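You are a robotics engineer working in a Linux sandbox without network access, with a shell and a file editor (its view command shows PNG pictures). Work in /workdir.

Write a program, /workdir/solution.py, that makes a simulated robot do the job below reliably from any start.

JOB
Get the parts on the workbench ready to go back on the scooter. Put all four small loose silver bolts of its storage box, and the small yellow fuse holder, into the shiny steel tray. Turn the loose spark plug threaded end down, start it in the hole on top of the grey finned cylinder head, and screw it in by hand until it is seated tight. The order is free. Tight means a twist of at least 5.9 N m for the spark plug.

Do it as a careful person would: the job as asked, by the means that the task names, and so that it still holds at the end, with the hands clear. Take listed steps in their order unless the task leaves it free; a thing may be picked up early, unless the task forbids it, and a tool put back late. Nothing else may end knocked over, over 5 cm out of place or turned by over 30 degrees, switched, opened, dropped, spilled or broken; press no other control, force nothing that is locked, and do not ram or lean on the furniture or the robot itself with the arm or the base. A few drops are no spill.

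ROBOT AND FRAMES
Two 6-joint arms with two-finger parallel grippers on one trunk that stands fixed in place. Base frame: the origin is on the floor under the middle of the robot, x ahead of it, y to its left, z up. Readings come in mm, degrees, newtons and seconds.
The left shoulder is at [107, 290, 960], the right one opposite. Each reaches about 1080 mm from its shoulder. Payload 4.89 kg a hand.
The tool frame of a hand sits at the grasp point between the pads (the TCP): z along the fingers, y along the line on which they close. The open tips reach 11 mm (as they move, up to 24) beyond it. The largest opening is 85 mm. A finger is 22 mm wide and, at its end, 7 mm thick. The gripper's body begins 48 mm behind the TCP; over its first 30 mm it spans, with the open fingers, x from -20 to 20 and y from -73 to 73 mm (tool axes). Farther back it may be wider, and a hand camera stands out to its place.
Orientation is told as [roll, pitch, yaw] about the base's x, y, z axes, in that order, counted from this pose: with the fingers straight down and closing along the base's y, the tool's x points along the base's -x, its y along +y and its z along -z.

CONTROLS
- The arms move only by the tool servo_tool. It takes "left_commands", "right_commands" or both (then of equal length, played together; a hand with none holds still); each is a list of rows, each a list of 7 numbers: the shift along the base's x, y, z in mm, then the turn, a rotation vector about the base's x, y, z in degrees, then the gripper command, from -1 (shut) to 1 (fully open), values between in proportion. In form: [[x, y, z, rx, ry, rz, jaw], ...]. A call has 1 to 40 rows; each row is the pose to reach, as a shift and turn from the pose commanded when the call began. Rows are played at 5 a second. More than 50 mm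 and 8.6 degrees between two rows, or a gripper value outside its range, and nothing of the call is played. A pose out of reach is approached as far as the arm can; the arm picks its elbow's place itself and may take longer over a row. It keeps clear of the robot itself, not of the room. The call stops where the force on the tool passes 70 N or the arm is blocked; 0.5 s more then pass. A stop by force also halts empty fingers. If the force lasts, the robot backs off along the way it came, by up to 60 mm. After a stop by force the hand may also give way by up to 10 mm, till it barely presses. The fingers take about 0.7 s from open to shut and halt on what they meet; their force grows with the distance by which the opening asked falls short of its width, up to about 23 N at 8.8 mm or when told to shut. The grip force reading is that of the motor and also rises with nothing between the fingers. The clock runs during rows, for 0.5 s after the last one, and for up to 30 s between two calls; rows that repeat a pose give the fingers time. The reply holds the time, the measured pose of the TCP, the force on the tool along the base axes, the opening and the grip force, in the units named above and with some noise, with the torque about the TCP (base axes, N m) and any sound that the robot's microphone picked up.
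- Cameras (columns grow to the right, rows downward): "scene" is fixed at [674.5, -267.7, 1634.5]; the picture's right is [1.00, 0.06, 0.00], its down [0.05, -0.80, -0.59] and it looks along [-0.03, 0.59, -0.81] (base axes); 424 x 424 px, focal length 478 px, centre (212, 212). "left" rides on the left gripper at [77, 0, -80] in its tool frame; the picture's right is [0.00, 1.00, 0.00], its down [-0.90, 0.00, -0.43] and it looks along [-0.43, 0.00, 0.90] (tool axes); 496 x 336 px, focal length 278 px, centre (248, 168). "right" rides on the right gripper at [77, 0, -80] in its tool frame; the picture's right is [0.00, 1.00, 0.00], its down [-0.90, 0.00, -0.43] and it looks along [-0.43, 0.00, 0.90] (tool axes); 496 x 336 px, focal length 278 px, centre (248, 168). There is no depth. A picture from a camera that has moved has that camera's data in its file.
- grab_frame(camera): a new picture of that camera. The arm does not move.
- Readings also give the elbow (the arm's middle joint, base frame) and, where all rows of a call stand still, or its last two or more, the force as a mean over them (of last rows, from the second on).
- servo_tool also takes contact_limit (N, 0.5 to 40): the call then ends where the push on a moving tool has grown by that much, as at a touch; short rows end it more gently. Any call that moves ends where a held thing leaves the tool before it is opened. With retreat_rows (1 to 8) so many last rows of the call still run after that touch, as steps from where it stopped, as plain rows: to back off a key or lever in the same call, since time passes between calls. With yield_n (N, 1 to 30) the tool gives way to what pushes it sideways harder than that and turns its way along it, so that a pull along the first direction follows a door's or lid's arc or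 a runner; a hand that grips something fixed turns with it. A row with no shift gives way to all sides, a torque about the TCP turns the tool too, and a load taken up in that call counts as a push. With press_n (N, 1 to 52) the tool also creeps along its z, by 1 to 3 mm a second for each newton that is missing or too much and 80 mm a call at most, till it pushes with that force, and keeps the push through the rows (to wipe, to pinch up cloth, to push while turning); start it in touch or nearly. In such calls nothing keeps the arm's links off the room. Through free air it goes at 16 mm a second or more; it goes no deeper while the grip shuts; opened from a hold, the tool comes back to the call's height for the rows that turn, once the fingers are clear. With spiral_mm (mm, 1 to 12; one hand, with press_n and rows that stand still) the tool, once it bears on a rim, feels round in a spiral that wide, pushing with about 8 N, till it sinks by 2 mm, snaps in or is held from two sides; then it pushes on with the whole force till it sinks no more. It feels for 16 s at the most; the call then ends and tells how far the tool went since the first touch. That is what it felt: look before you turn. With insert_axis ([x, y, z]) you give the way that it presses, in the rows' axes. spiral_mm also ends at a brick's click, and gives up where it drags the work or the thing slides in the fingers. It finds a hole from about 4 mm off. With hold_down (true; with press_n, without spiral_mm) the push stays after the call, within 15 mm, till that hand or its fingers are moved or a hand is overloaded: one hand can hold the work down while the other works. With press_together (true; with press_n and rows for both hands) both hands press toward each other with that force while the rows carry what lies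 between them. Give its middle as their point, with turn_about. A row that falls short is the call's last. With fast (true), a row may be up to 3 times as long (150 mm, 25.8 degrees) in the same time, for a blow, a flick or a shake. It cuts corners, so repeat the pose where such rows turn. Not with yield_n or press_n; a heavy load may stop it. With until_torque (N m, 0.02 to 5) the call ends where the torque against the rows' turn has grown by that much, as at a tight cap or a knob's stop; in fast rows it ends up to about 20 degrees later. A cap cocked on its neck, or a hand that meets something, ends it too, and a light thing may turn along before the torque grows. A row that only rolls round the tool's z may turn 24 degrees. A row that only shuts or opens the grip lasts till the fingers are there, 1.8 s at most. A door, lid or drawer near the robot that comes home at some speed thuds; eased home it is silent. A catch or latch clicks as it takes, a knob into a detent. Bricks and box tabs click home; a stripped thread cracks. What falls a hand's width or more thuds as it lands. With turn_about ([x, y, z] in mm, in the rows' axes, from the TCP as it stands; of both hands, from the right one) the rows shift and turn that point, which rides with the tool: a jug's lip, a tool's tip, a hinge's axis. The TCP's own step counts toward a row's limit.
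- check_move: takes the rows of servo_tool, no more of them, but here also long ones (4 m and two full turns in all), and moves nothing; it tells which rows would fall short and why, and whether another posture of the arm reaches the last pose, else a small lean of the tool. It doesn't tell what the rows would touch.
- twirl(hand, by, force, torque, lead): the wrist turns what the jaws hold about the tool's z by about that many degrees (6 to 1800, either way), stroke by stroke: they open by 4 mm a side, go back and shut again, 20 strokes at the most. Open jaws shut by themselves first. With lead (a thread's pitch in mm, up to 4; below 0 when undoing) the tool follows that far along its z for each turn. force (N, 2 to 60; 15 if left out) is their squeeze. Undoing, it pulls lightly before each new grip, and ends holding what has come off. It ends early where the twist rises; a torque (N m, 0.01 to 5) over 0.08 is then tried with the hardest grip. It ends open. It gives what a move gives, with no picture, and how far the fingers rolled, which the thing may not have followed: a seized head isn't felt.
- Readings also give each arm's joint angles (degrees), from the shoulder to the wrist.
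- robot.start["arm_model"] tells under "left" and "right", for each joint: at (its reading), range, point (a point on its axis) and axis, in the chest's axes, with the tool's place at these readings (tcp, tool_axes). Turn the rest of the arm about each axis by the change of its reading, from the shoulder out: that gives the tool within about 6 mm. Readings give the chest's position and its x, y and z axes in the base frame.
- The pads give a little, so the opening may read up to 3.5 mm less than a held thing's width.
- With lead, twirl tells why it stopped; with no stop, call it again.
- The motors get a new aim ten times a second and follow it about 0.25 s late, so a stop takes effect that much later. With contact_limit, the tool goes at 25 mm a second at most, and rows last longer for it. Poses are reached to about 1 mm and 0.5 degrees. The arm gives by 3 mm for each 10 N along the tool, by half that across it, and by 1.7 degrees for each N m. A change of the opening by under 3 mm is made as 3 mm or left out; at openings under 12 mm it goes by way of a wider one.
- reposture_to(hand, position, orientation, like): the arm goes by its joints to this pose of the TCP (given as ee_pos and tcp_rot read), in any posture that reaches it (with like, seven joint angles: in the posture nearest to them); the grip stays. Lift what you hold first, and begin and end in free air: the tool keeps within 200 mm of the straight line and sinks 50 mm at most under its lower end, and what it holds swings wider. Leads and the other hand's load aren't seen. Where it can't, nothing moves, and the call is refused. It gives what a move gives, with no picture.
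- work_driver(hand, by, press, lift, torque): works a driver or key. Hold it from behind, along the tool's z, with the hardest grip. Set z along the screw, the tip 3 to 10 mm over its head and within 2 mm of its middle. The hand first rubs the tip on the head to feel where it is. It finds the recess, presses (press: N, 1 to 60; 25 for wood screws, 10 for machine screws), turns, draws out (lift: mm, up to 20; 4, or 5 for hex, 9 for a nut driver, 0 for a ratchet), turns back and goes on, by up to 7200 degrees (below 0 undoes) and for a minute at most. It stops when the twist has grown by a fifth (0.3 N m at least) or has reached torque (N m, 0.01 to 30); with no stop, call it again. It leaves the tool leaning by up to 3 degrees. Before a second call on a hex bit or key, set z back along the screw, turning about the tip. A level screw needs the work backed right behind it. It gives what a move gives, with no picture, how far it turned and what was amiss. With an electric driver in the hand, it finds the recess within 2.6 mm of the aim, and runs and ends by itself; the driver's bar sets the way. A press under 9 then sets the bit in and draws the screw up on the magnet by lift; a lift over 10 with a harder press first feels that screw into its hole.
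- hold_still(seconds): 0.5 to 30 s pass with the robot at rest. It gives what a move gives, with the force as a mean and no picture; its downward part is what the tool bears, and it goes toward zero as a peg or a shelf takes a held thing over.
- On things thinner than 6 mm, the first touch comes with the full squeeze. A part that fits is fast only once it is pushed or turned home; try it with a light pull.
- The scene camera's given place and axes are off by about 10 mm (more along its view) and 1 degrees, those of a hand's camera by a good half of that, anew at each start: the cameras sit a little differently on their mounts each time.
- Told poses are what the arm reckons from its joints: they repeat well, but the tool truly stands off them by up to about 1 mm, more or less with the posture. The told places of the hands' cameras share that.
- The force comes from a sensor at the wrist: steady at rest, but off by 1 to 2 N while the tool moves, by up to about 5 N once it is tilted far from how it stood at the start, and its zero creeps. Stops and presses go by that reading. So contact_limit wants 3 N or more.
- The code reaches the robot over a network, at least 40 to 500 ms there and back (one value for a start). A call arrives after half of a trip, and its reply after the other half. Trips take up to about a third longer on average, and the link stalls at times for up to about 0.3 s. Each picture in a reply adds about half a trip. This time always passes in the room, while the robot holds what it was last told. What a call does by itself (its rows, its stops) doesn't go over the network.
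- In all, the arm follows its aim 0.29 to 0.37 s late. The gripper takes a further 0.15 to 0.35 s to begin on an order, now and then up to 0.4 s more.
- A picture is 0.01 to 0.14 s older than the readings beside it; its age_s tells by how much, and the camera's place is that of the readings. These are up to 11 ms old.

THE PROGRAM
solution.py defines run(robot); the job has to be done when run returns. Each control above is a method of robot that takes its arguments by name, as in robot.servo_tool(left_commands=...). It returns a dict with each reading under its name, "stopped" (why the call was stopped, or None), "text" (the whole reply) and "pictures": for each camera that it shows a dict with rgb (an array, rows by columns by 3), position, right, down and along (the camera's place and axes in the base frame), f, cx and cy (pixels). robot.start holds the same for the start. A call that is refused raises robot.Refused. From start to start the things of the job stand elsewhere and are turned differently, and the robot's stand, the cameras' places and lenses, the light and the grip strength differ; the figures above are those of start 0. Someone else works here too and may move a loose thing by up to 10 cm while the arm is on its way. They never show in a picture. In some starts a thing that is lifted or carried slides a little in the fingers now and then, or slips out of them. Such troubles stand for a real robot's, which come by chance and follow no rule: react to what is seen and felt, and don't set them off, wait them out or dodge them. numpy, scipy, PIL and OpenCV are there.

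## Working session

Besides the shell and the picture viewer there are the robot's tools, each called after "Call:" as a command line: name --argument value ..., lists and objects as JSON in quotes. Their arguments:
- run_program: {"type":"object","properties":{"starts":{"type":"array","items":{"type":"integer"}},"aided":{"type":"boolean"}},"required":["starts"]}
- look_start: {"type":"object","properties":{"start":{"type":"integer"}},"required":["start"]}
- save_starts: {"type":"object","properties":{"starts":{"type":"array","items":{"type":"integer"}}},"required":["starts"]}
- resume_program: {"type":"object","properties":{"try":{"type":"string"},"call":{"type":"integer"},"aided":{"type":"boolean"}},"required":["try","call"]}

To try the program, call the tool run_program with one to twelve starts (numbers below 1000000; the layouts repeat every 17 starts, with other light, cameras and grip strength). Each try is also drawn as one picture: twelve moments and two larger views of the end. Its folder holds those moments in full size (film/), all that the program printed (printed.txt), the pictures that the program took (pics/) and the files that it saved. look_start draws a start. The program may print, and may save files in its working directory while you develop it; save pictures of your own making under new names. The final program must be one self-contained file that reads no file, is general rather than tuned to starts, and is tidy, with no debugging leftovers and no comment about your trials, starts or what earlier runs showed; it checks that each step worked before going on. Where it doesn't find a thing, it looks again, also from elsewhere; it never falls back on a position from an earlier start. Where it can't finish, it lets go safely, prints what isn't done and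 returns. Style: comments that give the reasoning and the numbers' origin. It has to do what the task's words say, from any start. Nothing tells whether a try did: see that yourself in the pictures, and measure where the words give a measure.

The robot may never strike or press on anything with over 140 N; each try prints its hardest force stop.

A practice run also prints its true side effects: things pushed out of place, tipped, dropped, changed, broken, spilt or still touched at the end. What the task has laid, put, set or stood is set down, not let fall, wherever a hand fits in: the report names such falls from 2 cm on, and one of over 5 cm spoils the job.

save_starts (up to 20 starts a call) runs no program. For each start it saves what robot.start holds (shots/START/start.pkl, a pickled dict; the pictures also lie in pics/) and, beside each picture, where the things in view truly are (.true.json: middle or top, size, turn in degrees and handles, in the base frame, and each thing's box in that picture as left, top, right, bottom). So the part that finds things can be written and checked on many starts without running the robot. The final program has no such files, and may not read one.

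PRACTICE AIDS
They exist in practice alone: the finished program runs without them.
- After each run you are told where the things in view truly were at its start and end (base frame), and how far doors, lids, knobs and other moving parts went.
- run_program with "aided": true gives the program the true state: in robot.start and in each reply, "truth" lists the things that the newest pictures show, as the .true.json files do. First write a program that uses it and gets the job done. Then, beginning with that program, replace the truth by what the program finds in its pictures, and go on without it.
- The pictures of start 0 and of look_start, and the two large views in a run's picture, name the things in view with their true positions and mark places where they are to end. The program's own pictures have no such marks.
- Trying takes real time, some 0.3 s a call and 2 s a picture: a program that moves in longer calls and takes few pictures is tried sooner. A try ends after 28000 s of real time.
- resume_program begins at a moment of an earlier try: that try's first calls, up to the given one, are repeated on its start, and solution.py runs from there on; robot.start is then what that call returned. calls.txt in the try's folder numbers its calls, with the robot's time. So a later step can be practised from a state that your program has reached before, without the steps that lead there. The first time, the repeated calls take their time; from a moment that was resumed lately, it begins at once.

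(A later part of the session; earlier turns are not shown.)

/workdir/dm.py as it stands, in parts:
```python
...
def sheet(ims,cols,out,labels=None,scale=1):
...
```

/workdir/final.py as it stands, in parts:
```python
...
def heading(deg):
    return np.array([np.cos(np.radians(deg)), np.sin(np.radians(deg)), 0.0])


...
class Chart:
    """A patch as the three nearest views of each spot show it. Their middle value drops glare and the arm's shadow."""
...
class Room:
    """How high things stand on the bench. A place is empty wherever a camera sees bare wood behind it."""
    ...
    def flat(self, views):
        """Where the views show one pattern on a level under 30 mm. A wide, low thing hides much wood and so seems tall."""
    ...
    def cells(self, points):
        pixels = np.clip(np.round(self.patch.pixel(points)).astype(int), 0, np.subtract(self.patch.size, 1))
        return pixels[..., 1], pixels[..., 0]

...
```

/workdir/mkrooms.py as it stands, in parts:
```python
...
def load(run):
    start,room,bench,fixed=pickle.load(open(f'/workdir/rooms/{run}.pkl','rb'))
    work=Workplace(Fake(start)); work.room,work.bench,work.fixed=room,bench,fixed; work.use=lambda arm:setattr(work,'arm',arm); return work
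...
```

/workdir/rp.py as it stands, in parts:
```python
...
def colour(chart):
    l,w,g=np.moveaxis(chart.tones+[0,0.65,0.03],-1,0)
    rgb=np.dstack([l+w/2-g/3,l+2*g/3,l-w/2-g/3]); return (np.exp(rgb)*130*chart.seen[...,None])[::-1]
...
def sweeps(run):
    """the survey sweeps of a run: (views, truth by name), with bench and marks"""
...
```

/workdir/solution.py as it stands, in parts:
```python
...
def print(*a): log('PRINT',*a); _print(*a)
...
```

```bash
cd /workdir && sed -n 40,80p rp.py; grep -h -A12 '"measuring jug"' shots/*/pics/*.true.json 2>/dev/null | head -30; ls shots | head -30; ls rooms
```

```text
    l,w,g=np.moveaxis(chart.tones+[0,0.65,0.03],-1,0)
    rgb=np.dstack([l+w/2-g/3,l+2*g/3,l-w/2-g/3]); return (np.exp(rgb)*130*chart.seen[...,None])[::-1]
def restore(work,run):
    """gives a Workplace the room of a recorded run's first survey"""
    V,b,m,T=run_views(run)
    work.bench,work.marks=b,m
    work.cameras={a:next(v.camera for v in V if v.side==a.side) for a in work.arms}
    work.sweep=lambda:V[:20 if int(run[:3])<32 else 22]; work.park=lambda a:None
    work.survey(); del work.sweep,work.park; work.surveys=1
def sweeps(run):
    """the survey sweeps of a run: (views, truth by name), with bench and marks"""
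    V,b,m,_=run_views(run)
    import re
    ends=[int(x) for x in re.findall(r'#(\d+) survey',open(glob.glob(f'/workdir/runs/{run}/log.txt')[0]).read())]
    out=[]
    for e in ends:
        S=[v for v in V if e-(64 if int(run[:3])<32 else 70)<v.call<=e and abs(v.told[0][2]-1200)<6]
        T={}
        for v in S:
            for t in v.truth or []:
                L=T.setdefault(t['name'],[])
                if all(np.linalg.norm(np.subtract(t['centre'],o['centre']))>5 for o in L): L.append(t)
        out.append((S,T))
    return out,b,m
{"time_s": 0.0, "things": [{"name": "box bolt", "centre": [747.0, -111.0, 807.0], "size": [14.0, 14.0, 22.0], "yaw": -48.0, "tilt": 90, "foot_top_z": [800.0, 814.0]}, {"name": "parts tray", "centre": [757.0, 21.0, 812.0], "size": [160.0, 110.0, 25.0], "yaw": -45.0, "tilt": 0, "foot_top_z": [800.0, 825.0], "box": [0, 149, 69, 252]}, {"name": "box bolt", "centre": [669.0, -75.0, 807.0], "size": [14.0, 14.0, 22.0], "yaw": -51.0, "tilt": 90, "foot_top_z": [800.0, 814.0]}, {"name": "box bolt", "centre": [639.0, -132.0, 811.0], "size": [14.0, 14.0, 22.0], "yaw": 145.0, "tilt": 0, "foot_top_z": [800.0, 821.0]}, {"name": "box bolt", "centre": [514.0, -2.0, 811.0], "size": [14.0, 14.0, 22.0], "yaw": -23.0, "tilt": 0, "foot_top_z": [800.0, 821.0]}, {"name": "fuse holder", "centre": [466.0, 64.0, 806.0], "size": [64.0, 18.0, 12.0], "yaw": 9.0, "tilt": 0, "foot_top_z": [800.0, 812.0]}, {"name": "cylinder head", "centre": [834.0, 226.0, 849.0], "size": [190.0, 176.0, 98.0], "yaw": -45.0, "tilt": 0, "foot_top_z": [800.0, 898.0], "box": [86, 174, 235, 308]}, {"name": "drive case cover", "centre": [588.0, 332.0, 813.0], "size": [272.0, 140.0, 27.0], "yaw": -45.0, "tilt": 0, "foot_top_z": [800.0, 827.0], "box": [120, 0, 330, 178]}, {"name": "plug spanner",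 "centre": [695.0, 493.0, 811.0], "size": [180.0, 22.0, 155.0], "yaw": 45.0, "tilt": 94, "foot_top_z": [794.0, 827.0], "box": [255, 121, 395, 231]}, {"name": "spark plug", "centre": [626.0, 103.0, 808.0], "size": [18.0, 16.0, 66.0], "yaw": -45.0, "tilt": 90, "foot_top_z": [800.0, 816.0], "box": [19, 95, 70, 134]}, {"name": "motor oil bottle", "centre": [778.0, 651.0, 911.0], "size": [117.0, 58.0, 223.0], "yaw": -35.0, "tilt": 0, "foot_top_z": [800.0, 1023.0], "box": [397, 180, 496, 333]}, {"name": "funnel", "centre": [877.0, 523.0, 862.0], "size": [135.0, 115.0, 125.0], "yaw": -45.0, "tilt": 0, "foot_top_z": [800.0, 925.0], "box": [307, 228, 379, 292]}, {"name": "measuring jug", "centre": [1018.0, 382.0, 872.0], "size": [173.0, 120.0, 145.0], "yaw": -45.0, "tilt": 0, "foot_top_z": [800.0, 945.0], "handles": [[1075.0, 325.0, 880.0]], "box": [232, 292, 294, 336]}]}
--
{"time_s": 0.0, "things": [{"name": "box bolt", "centre": [747.0, -111.0, 807.0], "size": [14.0, 14.0, 22.0], "yaw": -48.0, "tilt": 90, "foot_top_z": [800.0, 814.0], "box": [308, 210, 323, 223]}, {"name": "parts tray", "centre": [757.0, 21.0, 812.0], "size": [160.0, 110.0, 25.0], "yaw": -45.0, "tilt": 0, "foot_top_z": [800.0, 825.0], "box": [357, 172, 475, 262]}, {"name": "box bolt", "centre": [669.0, -75.0, 807.0], "size": [14.0, 14.0, 22.0], "yaw": -51.0, "tilt": 90, "foot_top_z": [800.0, 814.0], "box": [340, 162, 356, 176]}, {"name": "box bolt", "centre": [639.0, -132.0, 811.0], "size": [14.0, 14.0, 22.0], "yaw": 145.0, "tilt": 0, "foot_top_z": [800.0, 821.0], "box": [305, 144, 316, 155]}, {"name": "box bolt", "centre": [514.0, -2.0, 811.0], "size": [14.0, 14.0, 22.0], "yaw": -23.0, "tilt": 0, "foot_top_z": [800.0, 821.0], "box": [429, 37, 449, 51]}, {"name": "fuse holder", "centre": [466.0, 64.0, 806.0],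 "size": [64.0, 18.0, 12.0], "yaw": 9.0, "tilt": 0, "foot_top_z": [800.0, 812.0]}, {"name": "cylinder head", "centre": [834.0, 226.0, 849.0], "size": [190.0, 176.0, 98.0], "yaw": -45.0, "tilt": 0, "foot_top_z": [800.0, 898.0], "box": [440, 232, 496, 308]}, {"name": "drive case cover", "centre": [588.0, 332.0, 813.0], "size": [272.0, 140.0, 27.0], "yaw": -45.0, "tilt": 0, "foot_top_z": [800.0, 827.0]}, {"name": "plug spanner", "centre": [695.0, 493.0, 811.0], "size": [180.0, 22.0, 155.0], "yaw": 45.0, "tilt": 94, "foot_top_z": [794.0, 827.0]}, {"name": "spark plug", "centre": [626.0, 103.0, 808.0], "size": [18.0, 16.0, 66.0], "yaw": -45.0, "tilt": 90, "foot_top_z": [800.0, 816.0], "box": [479, 120, 496, 153]}, {"name": "motor oil bottle", "centre": [778.0, 651.0, 911.0], "size": [117.0, 58.0, 223.0], "yaw": -35.0, "tilt": 0, "foot_top_z": [800.0, 1023.0]}, {"name": "funnel", "centre": [877.0, 523.0, 862.0], "size": [135.0, 115.0, 125.0], "yaw": -45.0, "tilt": 0, "foot_top_z": [800.0, 925.0]}, {"name": "measuring jug", "centre": [1018.0, 382.0, 872.0], "size": [173.0, 120.0, 145.0], "yaw": -45.0, "tilt": 0, "foot_top_z": [800.0, 945.0], "handles": [[1075.0, 325.0, 880.0]]}]}
--
{"time_s": 0.0, "things": [{"name": "box bolt", "centre": [747.0, -111.0, 807.0], "size": [14.0, 14.0, 22.0], "yaw": -48.0, "tilt": 90, "foot_top_z": [800.0, 814.0], "box": [174, 325, 181, 336]}, {"name": "parts tray", "centre": [757.0, 21.0, 812.0], "size": [160.0, 110.0, 25.0], "yaw": -45.0, "tilt": 0, "foot_top_z": [800.0, 825.0], "box": [201, 255, 256, 326]}, {"name": "box bolt", "centre": [669.0, -75.0, 807.0], "size": [14.0, 14.0, 22.0], "yaw": -51.0, "tilt": 90, "foot_top_z": [800.0, 814.0], "box": [161, 290, 168, 301]}, {"name": "box bolt", "centre": [639.0, -132.0, 811.0], "size": [14.0, 14.0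, 22.0], "yaw": 145.0, "tilt": 0, "foot_top_z": [800.0, 821.0], "box": [130, 296, 137, 305]}, {"name": "box bolt", "centre": [514.0, -2.0, 811.0], "size": [14.0, 14.0, 22.0], "yaw": -23.0, "tilt": 0, "foot_top_z": [800.0, 821.0], "box": [139, 225, 145, 234]}, {"name": "fuse holder", "centre": [466.0, 64.0, 806.0], "size": [64.0, 18.0, 12.0], "yaw": 9.0, "tilt": 0, "foot_top_z": [800.0, 812.0], "box": [137, 194, 162, 213]}, {"name": "cylinder head", "centre": [834.0, 226.0, 849.0], "size": [190.0, 176.0, 98.0], "yaw": -45.0, "tilt": 0, "foot_top_z": [800.0, 898.0], "box": [280, 218, 367, 297]}, {"name": "drive case cover", "centre": [588.0, 332.0, 813.0], "size": [272.0, 140.0, 27.0], "yaw": -45.0, "tilt": 0, "foot_top_z": [800.0, 827.0], "box": [237, 128, 298, 216]}, {"name": "plug spanner", "centre": [695.0, 493.0, 811.0], "size": [180.0, 22.0, 155.0], "yaw": 45.0, "tilt": 94, "foot_top_z": [794.0, 827.0], "box": [309, 133, 385, 185]}, {"name": "spark plug", "centre": [626.0, 103.0, 808.0], "size": [18.0, 16.0, 66.0], "yaw": -45.0, "tilt": 90, "foot_top_z": [800.0, 816.0], "box": [196, 229, 226, 237]}, {"name": "motor oil bottle", "centre": [778.0, 651.0, 911.0], "size": [117.0, 58.0, 223.0], "yaw": -35.0, "tilt": 0, "foot_top_z": [800.0, 1023.0], "box": [391, 83, 424, 163]}, {"name": "funnel", "centre": [877.0, 523.0, 862.0], "size": [135.0, 115.0, 125.0], "yaw": -45.0, "tilt": 0, "foot_top_z": [800.0, 925.0], "box": [386, 156, 424, 218]}, {"name": "measuring jug", "centre": [1018.0, 382.0, 872.0], "size": [173.0, 120.0, 145.0], "yaw": -45.0, "tilt": 0, "foot_top_z": [800.0, 945.0], "handles": [[1075.0, 325.0, 880.0]], "box": [406, 208, 424, 277]}]}
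--
{"time_s": 0.0, "things": [{"name": "box bolt", "centre": [350.0, -7.0, 807.0], "size": [14.0, 14.0, 22.0], "yaw": -93.0, "tilt": 90, "foot_top_z": [800.0, 814.0]}, {"name": "parts tray", "centre": [472.0, 115.0, 812.0], "size": [160.0, 110.0, 25.0], "yaw": -9.0, "tilt": 0, "foot_top_z": [800.0, 825.0]}, {"name": "box bolt", "centre": [320.0, 73.0, 807.0], "size": [14.0, 14.0, 22.0], "yaw": -96.0, "tilt": 90, "foot_top_z": [800.0, 814.0]}, {"name": "box bolt", "centre": [301.0, 116.0, 811.0], "size": [14.0, 14.0, 22.0], "yaw": 21.0, "tilt": 0, "foot_top_z": [800.0, 821.0]}, {"name": "box bolt", "centre": [230.0, 236.0, 811.0], "size": [14.0, 14.0, 22.0], "yaw": 61.0, "tilt": 0, "foot_top_z": [800.0, 821.0]}, {"name": "fuse holder", "centre": [254.0, 153.0, 806.0], "size": [64.0, 18.0, 12.0], "yaw": -66.0, "tilt": 0, "foot_top_z": [800.0, 812.0]}, {"name": "cylinder head", "centre": [650.0, 170.0, 849.0], "size": [190.0, 176.0, 98.0], "yaw": -90.0, "tilt": 0, "foot_top_z": [800.0, 898.0], "box": [0, 135, 111, 250]}, {"name": "scooter battery", "centre": [670.0, -50.0, 850.0], "size": [71.0, 114.0, 101.0], "yaw": -15.0, "tilt": 0, "foot_top_z": [800.0, 901.0]}, {"name": "drive case cover", "centre": [550.0, 419.0, 813.0], "size": [272.0, 140.0, 27.0], "yaw": -90.0, "tilt": 0, "foot_top_z": [800.0, 827.0], "box": [90, 65, 297, 170]}, {"name": "8 mm T-wrench", "centre": [565.0, -102.0, 806.0], "size": [180.0, 14.0, 265.0], "yaw": 0.0, "tilt": 91, "foot_top_z": [798.0, 815.0]}, {"name": "plug spanner", "centre": [740.0, 457.0, 811.0], "size": [180.0, 22.0, 155.0], "yaw": 0.0, "tilt": 94, "foot_top_z": [794.0, 827.0], "box": [175, 183, 275, 273]}, {"name": "spark plug", "centre": [416.0, 230.0, 808.0], "size": [18.0, 16.0, 66.0], "yaw": -90.0, "tilt": 90, "foot_top_z": [800.0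, 816.0], "box": [14, 0, 37, 38]}, {"name": "air box lid", "centre": [880.0, -120.0, 871.0], "size": [196.0, 136.0, 41.0], "yaw": -90.0, "tilt": 0, "foot_top_z": [850.0, 891.0]}, {"name": "lid", "centre": [910.0, 510.0, 1015.0], "size": [40.0, 40.0, 22.0], "yaw": -80.0, "tilt": 0, "foot_top_z": [1004.0, 1026.0]}, {"name": "measuring jug", "centre": [890.0, 150.0, 872.0], "size": [173.0, 120.0, 145.0], "yaw": -90.0, "tilt": 0, "foot_top_z": [800.0, 945.0], "handles": [[890.0, 69.0, 880.0]], "box": [2, 274, 62, 314]}, {"name": "air filter box", "centre": [880.0, -100.0, 825.0], "size": [230.0, 130.0, 50.0], "yaw": -90.0, "tilt": 0, "foot_top_z": [800.0, 850.0]}]}
--
{"time_s": 0.0, "things": [{"name": "box bolt", "centre": [350.0, -7.0, 807.0], "size": [14.0, 14.0, 22.0], "yaw": -93.0, "tilt": 90, "foot_top_z": [800.0, 814.0]}, {"name": "parts tray", "centre": [472.0, 115.0, 812.0], "size": [160.0, 110.0, 25.0], "yaw": -9.0, "tilt": 0, "foot_top_z": [800.0, 825.0], "box": [304, 0, 432, 107]}, {"name": "box bolt", "centre": [320.0, 73.0, 807.0], "size": [14.0, 14.0, 22.0], "yaw": -96.0, "tilt": 90, "foot_top_z": [800.0, 814.0]}, {"name": "box bolt", "centre": [301.0, 116.0, 811.0], "size": [14.0, 14.0, 22.0], "yaw": 21.0, "tilt": 0, "foot_top_z": [800.0, 821.0]}, {"name": "box bolt", "centre": [230.0, 236.0, 811.0], "size": [14.0, 14.0, 22.0], "yaw": 61.0, "tilt": 0, "foot_top_z": [800.0, 821.0]}, {"name": "fuse holder", "centre": [254.0, 153.0, 806.0], "size": [64.0, 18.0, 12.0], "yaw": -66.0, "tilt": 0, "foot_top_z": [800.0, 812.0]}, {"name": "cylinder head", "centre": [650.0, 170.0, 849.0], "size": [190.0, 176.0, 98.0], "yaw": -90.0, "tilt": 0, "foot_top_z": [800.0, 898.0], "box": [306, 116, 474, 238]}, {"name": "scooter battery", "centre": [670.0, -50.0, 850.0], "size":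 [71.0, 114.0, 101.0], "yaw": -15.0, "tilt": 0, "foot_top_z": [800.0, 901.0], "box": [164, 152, 271, 251]}, {"name": "drive case cover", "centre": [550.0, 419.0, 813.0], "size": [272.0, 140.0, 27.0], "yaw": -90.0, "tilt": 0, "foot_top_z": [800.0, 827.0], "box": [481, 80, 496, 151]}, {"name": "8 mm T-wrench", "centre": [565.0, -102.0, 806.0], "size": [180.0, 14.0, 265.0], "yaw": 0.0, "tilt": 91, "foot_top_z": [798.0, 815.0], "box": [50, 31, 282, 175]}, {"name": "plug spanner", "centre": [740.0, 457.0, 811.0], "size": [180.0, 22.0, 155.0], "yaw": 0.0, "tilt": 94, "foot_top_z": [794.0, 827.0], "box": [484, 244, 496, 271]}, {"name": "spark plug", "centre": [416.0, 230.0, 808.0], "size": [18.0, 16.0, 66.0], "yaw": -90.0, "tilt": 90, "foot_top_z": [800.0, 816.0], "box": [469, 0, 482, 4]}, {"name": "air box lid", "centre": [880.0, -120.0, 871.0], "size": [196.0, 136.0, 41.0], "yaw": -90.0, "tilt": 0, "foot_top_z": [850.0, 891.0], "box": [137, 282, 243, 336]}, {"name": "lid", "centre": [910.0, 510.0, 1015.0], "size": [40.0, 40.0, 22.0], "yaw": -80.0, "tilt": 0, "foot_top_z": [1004.0, 1026.0]}, {"name": "measuring jug", "centre": [890.0, 150.0, 872.0], "size": [173.0, 120.0, 145.0], "yaw": -90.0, "tilt": 0, "foot_top_z": [800.0, 945.0], "handles": [[890.0, 69.0, 880.0]], "box": [296, 271, 399, 336]}, {"name": "air filter box", "centre": [880.0, -100.0, 825.0], "size": [230.0, 130.0, 50.0], "yaw": -90.0, "tilt": 0, "foot_top_z": [800.0, 850.0], "box": [157, 260, 265, 313]}]}
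--
{"time_s": 0.0, "things": [{"name": "box bolt", "centre": [350.0, -7.0, 807.0], "size": [14.0, 14.0, 22.0], "yaw": -93.0, "tilt": 90, "foot_top_z": [800.0, 814.0], "box": [251, 303, 259, 314]}, {"name": "parts tray", "centre": [472.0, 115.0, 812.0], "size": [160.0, 110.0, 25.0], "yaw": -9.0, "tilt": 0, "foot_top_z": [800.0, 825.0], "box": [257, 251, 343, 284]}, {"name": "box bolt", "centre": [320.0, 73.0, 807.0], "size": [14.0, 14.0, 22.0], "yaw": -96.0, "tilt": 90, "foot_top_z": [800.0, 814.0], "box": [225, 282, 232, 291]}, {"name": "box bolt", "centre": [301.0, 116.0, 811.0], "size": [14.0, 14.0, 22.0], "yaw": 21.0, "tilt": 0, "foot_top_z": [800.0, 821.0], "box": [211, 268, 218, 280]}, {"name": "box bolt", "centre": [230.0, 236.0, 811.0], "size": [14.0, 14.0, 22.0], "yaw": 61.0, "tilt": 0, "foot_top_z": [800.0, 821.0], "box": [172, 246, 178, 256]}, {"name": "fuse holder", "centre": [254.0, 153.0, 806.0], "size": [64.0, 18.0, 12.0], "yaw": -66.0, "tilt": 0, "foot_top_z": [800.0, 812.0], "box": [178, 261, 199, 279]}, {"name": "cylinder head", "centre": [650.0, 170.0, 849.0], "size": [190.0, 176.0, 98.0], "yaw": -90.0, "tilt": 0, "foot_top_z": [800.0, 898.0], "box": [316, 213, 413, 279]}, {"name": "scooter battery", "centre": [670.0, -50.0, 850.0], "size": [71.0, 114.0, 101.0], "yaw": -15.0, "tilt": 0, "foot_top_z": [800.0, 901.0], "box": [407, 245, 424, 315]}, {"name": "drive case cover", "centre": [550.0, 419.0, 813.0], "size": [272.0, 140.0, 27.0], "yaw": -90.0, "tilt": 0, "foot_top_z": [800.0, 827.0], "box": [256, 198, 324, 239]}, {"name": "8 mm T-wrench", "centre": [565.0, -102.0, 806.0], "size": [180.0, 14.0, 265.0], "yaw": 0.0, "tilt": 91, "foot_top_z": [798.0, 815.0], "box": [357, 284, 424, 404]}, {"name": "plug spanner", "centre": [740.0, 457.0, 811.0], "size":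 [180.0, 22.0, 155.0], "yaw": 0.0, "tilt": 94, "foot_top_z": [794.0, 827.0], "box": [323, 197, 363, 223]}, {"name": "spark plug", "centre": [416.0, 230.0, 808.0], "size": [18.0, 16.0, 66.0], "yaw": -90.0, "tilt": 90, "foot_top_z": [800.0, 816.0], "box": [242, 244, 271, 252]}, {"name": "air box lid", "centre": [880.0, -120.0, 871.0], "size": [196.0, 136.0, 41.0], "yaw": -90.0, "tilt": 0, "foot_top_z": [850.0, 891.0]}, {"name": "lid", "centre": [910.0, 510.0, 1015.0], "size": [40.0, 40.0, 22.0], "yaw": -80.0, "tilt": 0, "foot_top_z": [1004.0, 1026.0], "box": [388, 132, 401, 141]}, {"name": "measuring jug", "centre": [890.0, 150.0, 872.0], "size": [173.0, 120.0, 145.0], "yaw": -90.0, "tilt": 0, "foot_top_z": [800.0, 945.0], "handles": [[890.0, 69.0, 880.0]]}, {"name": "air filter box", "centre": [880.0, -100.0, 825.0], "size": [230.0, 130.0, 50.0], "yaw": -90.0, "tilt": 0, "foot_top_z": [800.0, 850.0]}]}
0
1
10
11
12
13
14
15
16
2
3
4
5
6
7
8
9
049_start83.pkl
049_start84.pkl
049_start85.pkl
049_start86.pkl
049_start87.pkl
049_start88.pkl
049_start89.pkl
049_start90.pkl
049_start91.pkl
049_start92.pkl
049_start93.pkl
049_start94.pkl
050_start100.pkl
050_start101.pkl
050_start102.pkl
050_start103.pkl
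050_start104.pkl
050_start105.pkl
050_start95.pkl
050_start96.pkl
050_start97.pkl
050_start98.pkl
050_start99.pkl
```

```bash
cd /workdir && cat > t_map.py <<'E'
from rp import *
from i_job import *
import sys
from mkrooms import Fake
run=sys.argv[1]; k=int(sys.argv[2])
S,b,m=sweeps(run)
room=Room(S[k][0],b,m)
ch=Chart(S[k][0],room.patch)
img=colour(ch)
h=cv2.applyColorMap(np.clip(room.carved*1.3,0,255).astype(np.uint8),cv2.COLORMAP_JET)[...,::-1][::-1]
sheet([img,h],2,'v/map.png',scale=1.6)
print(room.patch.size)
for y in range(40,240,12): print(y,[int(room.carved[room.cells(np.array([x,y,800.]))]) for x in range(810,1000,12)])
E
python t_map.py 060_start533 1; python - <<'E'
from PIL import Image
import glob
fs=sorted(glob.glob('/workdir/runs/060_start533/pics/6[0-9][0-9]_left.png')); print(fs[:10])
W=Image.new('RGB',(992,672))
for k,f in enumerate(fs[1:5]): W.paste(Image.open(f),((k%2)*496,(k//2)*336))
W.save('/workdir/v/m533.png')
E
```

```text
(321, 561)
40 [0, 0, 0, 0, 0, 0, 0, 0, 0, 0, 0, 0, 0, 0, 0, 0]
52 [0, 0, 0, 0, 0, 0, 0, 0, 0, 0, 0, 0, 0, 0, 0, 0]
64 [0, 0, 0, 0, 0, 0, 0, 0, 0, 0, 0, 0, 0, 0, 0, 0]
76 [0, 0, 0, 0, 0, 0, 0, 0, 0, 0, 0, 0, 0, 0, 0, 0]
88 [0, 0, 0, 0, 0, 0, 0, 0, 0, 0, 0, 0, 0, 0, 0, 0]
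100 [0, 0, 0, 0, 0, 0, 0, 0, 0, 0, 0, 0, 0, 0, 0, 0]
112 [0, 0, 0, 0, 0, 0, 0, 0, 0, 0, 0, 0, 0, 0, 0, 0]
124 [0, 0, 0, 0, 0, 0, 0, 16, 0, 0, 8, 0, 0, 0, 0, 0]
136 [0, 0, 0, 0, 0, 58, 32, 32, 32, 24, 16, 0, 0, 0, 0, 0]
148 [0, 0, 0, 0, 72, 58, 24, 24, 16, 44, 44, 0, 0, 0, 0, 0]
160 [0, 0, 0, 0, 58, 32, 24, 24, 16, 44, 32, 8, 0, 0, 0, 0]
172 [0, 0, 0, 0, 44, 32, 32, 8, 0, 72, 24, 8, 0, 0, 0, 0]
184 [0, 0, 0, 0, 32, 44, 16, 8, 0, 0, 16, 0, 0, 0, 0, 0]
196 [0, 0, 0, 0, 0, 8, 0, 0, 0, 0, 8, 0, 0, 0, 0, 0]
208 [0, 0, 0, 0, 0, 0, 0, 0, 0, 0, 0, 0, 0, 0, 0, 0]
220 [0, 0, 0, 0, 0, 0, 0, 0, 0, 0, 0, 0, 0, 0, 0, 0]
232 [0, 0, 0, 0, 0, 0, 0, 0, 0, 0, 0, 0, 0, 0, 0, 0]
['/workdir/runs/060_start533/pics/601_left.png', '/workdir/runs/060_start533/pics/628_left.png', '/workdir/runs/060_start533/pics/632_left.png', '/workdir/runs/060_start533/pics/655_left.png', '/workdir/runs/060_start533/pics/660_left.png', '/workdir/runs/060_start533/pics/664_left.png', '/workdir/runs/060_start533/pics/670_left.png', '/workdir/runs/060_start533/pics/684_left.png', '/workdir/runs/060_start533/pics/687_left.png', '/workdir/runs/060_start533/pics/690_left.png']
```

View /workdir/v/map.png

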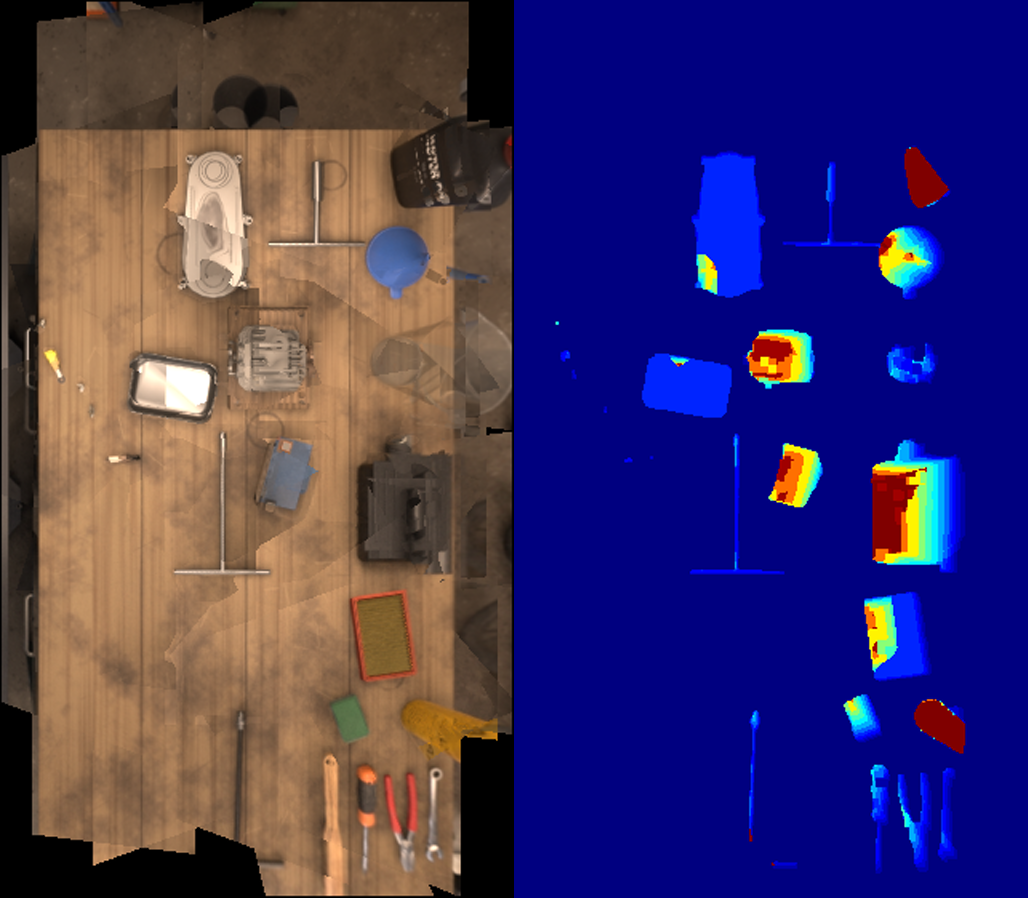

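View /workdir/v/m533.png

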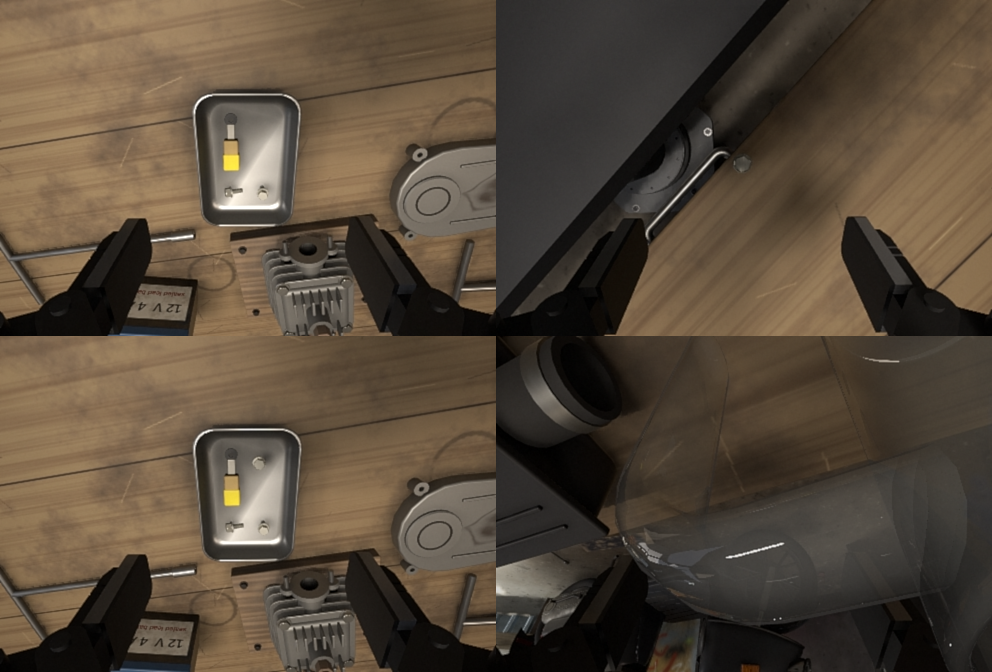

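```bash
cd /workdir && mkdir -p maps && cat > mkmaps.py <<'E'
from rp import *
from i_job import *
import sys,os
for run in sys.argv[1:]:
    try:
        S,b,m=sweeps(run)
        views,T=S[0]
        room=Room(views,b,m); ch=Chart(views,room.patch)
        pickle.dump((room,room.flat(views),ch.tones,ch.seen,T),open(f'maps/{run}.pkl','wb'))
    except Exception as e: print(run,repr(e))
E
L=$(ls runs | grep -E '^(060|048|047|058)' | while read r; do [ -f runs/$r/rec.pkl ] && echo $r; done); echo $L | wc -w; A=$(echo "$L" | awk 'NR%2'); B=$(echo "$L" | awk 'NR%2==0'); time (OMP_NUM_THREADS=1 python mkmaps.py $A & OMP_NUM_THREADS=1 python mkmaps.py $B; wait); ls maps | wc -l
```

```text
35
35
real	7m46.042s
user	15m3.328s
sys	0m8.118s
```

```bash
cd /workdir && cat > t_jug.py <<'E'
from rp import *
from i_job import *
ims=[];lab=[]
for f in sorted(glob.glob('maps/*.pkl')):
    room,flat,tones,seen,T=pickle.load(open(f,'rb'))
    h=T['cylinder head'][0]; c=np.array(h['centre']); a=h['yaw']+90
    j=c+240*heading(a)-20*heading(a+90)
    r,k=room.cells(j); 
    pad=lambda x:np.pad(x,[(40,40),(40,40)]+[(0,0)]*(x.ndim-2))[r:r+81,k:k+81]
    H=cv2.applyColorMap(np.clip(pad(room.carved)*1.3,0,255).astype(np.uint8),cv2.COLORMAP_JET)[...,::-1].copy()
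    H[pad(flat)&(pad(room.carved)>0)]=255
    H[pad(room.insets)<=0]//=2
    W=np.repeat(np.clip(128+pad(tones)[...,1:2]*600,0,255),3,2)
    ims.append(np.hstack([H,W])[::-1]); lab.append(f[5:-4])
sheet(ims,5,'v/jug.png',lab,scale=1.7)
E
python t_jug.py
```

```text
(no output)
```

View /workdir/v/jug.png

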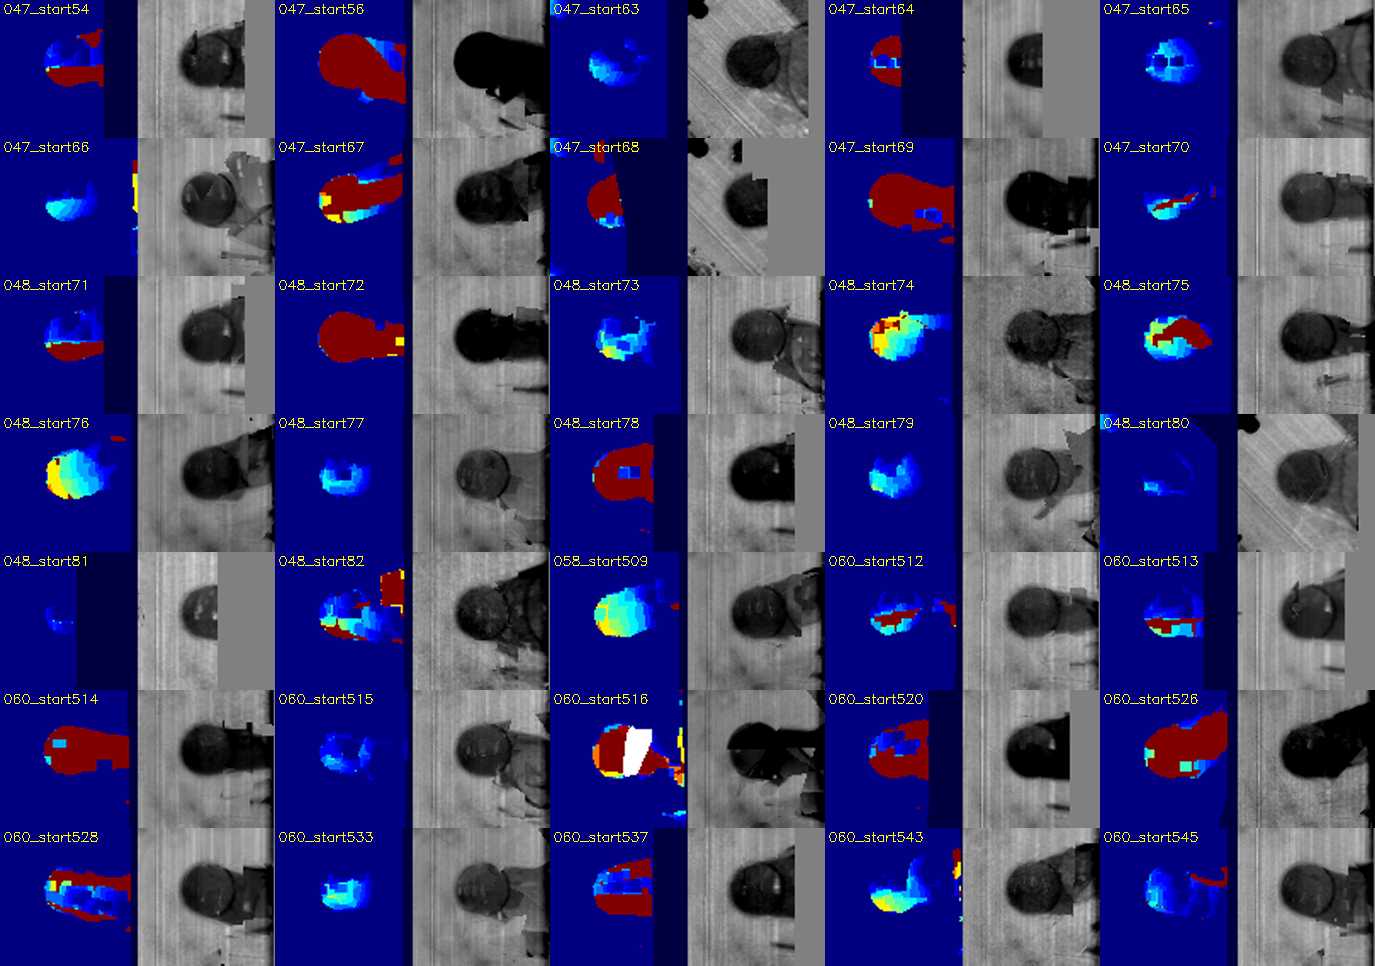

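```bash
cd /workdir && cat > t_false.py <<'E'
import glob,re,numpy as np
n=0
for f in sorted(glob.glob('runs/0[4-6]*/log.txt')):
    L=[l for l in open(f) if ' survey ' in l]
    for k,l in enumerate(L):
        th=[(a,float(s),np.array([float(v) for v in p.split()]),y) for a,s,p,y in re.findall(r"\('([a-z ]+)', 'F\(([\d.]+) \[([^\]]+)\] (\S+?)\)'",l)]
        H=[t for t in th if t[0]=='head']; T=[t for t in th if t[0]=='tray']
        if not H or not T: continue
        n+=1
        a=np.radians(float(H[0][3])); u=np.array([np.cos(a),np.sin(a),0]); u*=np.sign(u@H[0][2]); v=np.array([-u[1],u[0],0])
        B=[t for t in th if t[0]=='bolt']
        for b in B:
            d=b[2]-H[0][2]
            if d@u>-90 or b[1]<0.7 or np.linalg.norm(b[2]-T[0][2])>430: print(f[5:-8],k,len(B),'%.2f'%b[1],'u %.0f v %.0f tray %.0f'%(d@u,d@v,np.linalg.norm(b[2]-T[0][2])),b[2][:2])
print(n)
E
python t_false.py
```

```text
044_start40 1 5 0.62 u 339 v -124 tray 521 [988.9  46.4]
046_start57 1 5 0.61 u 346 v -126 tray 529 [996.2  44.1]
049_start85 0 5 0.79 u 99 v -47 tray 303 [1006.   403.5]
050_start103 0 5 0.60 u 111 v -754 tray 734 [ 861.2 -685.1]
060_start533 1 4 0.62 u 343 v -126 tray 526 [993.5  43.5]
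129
```

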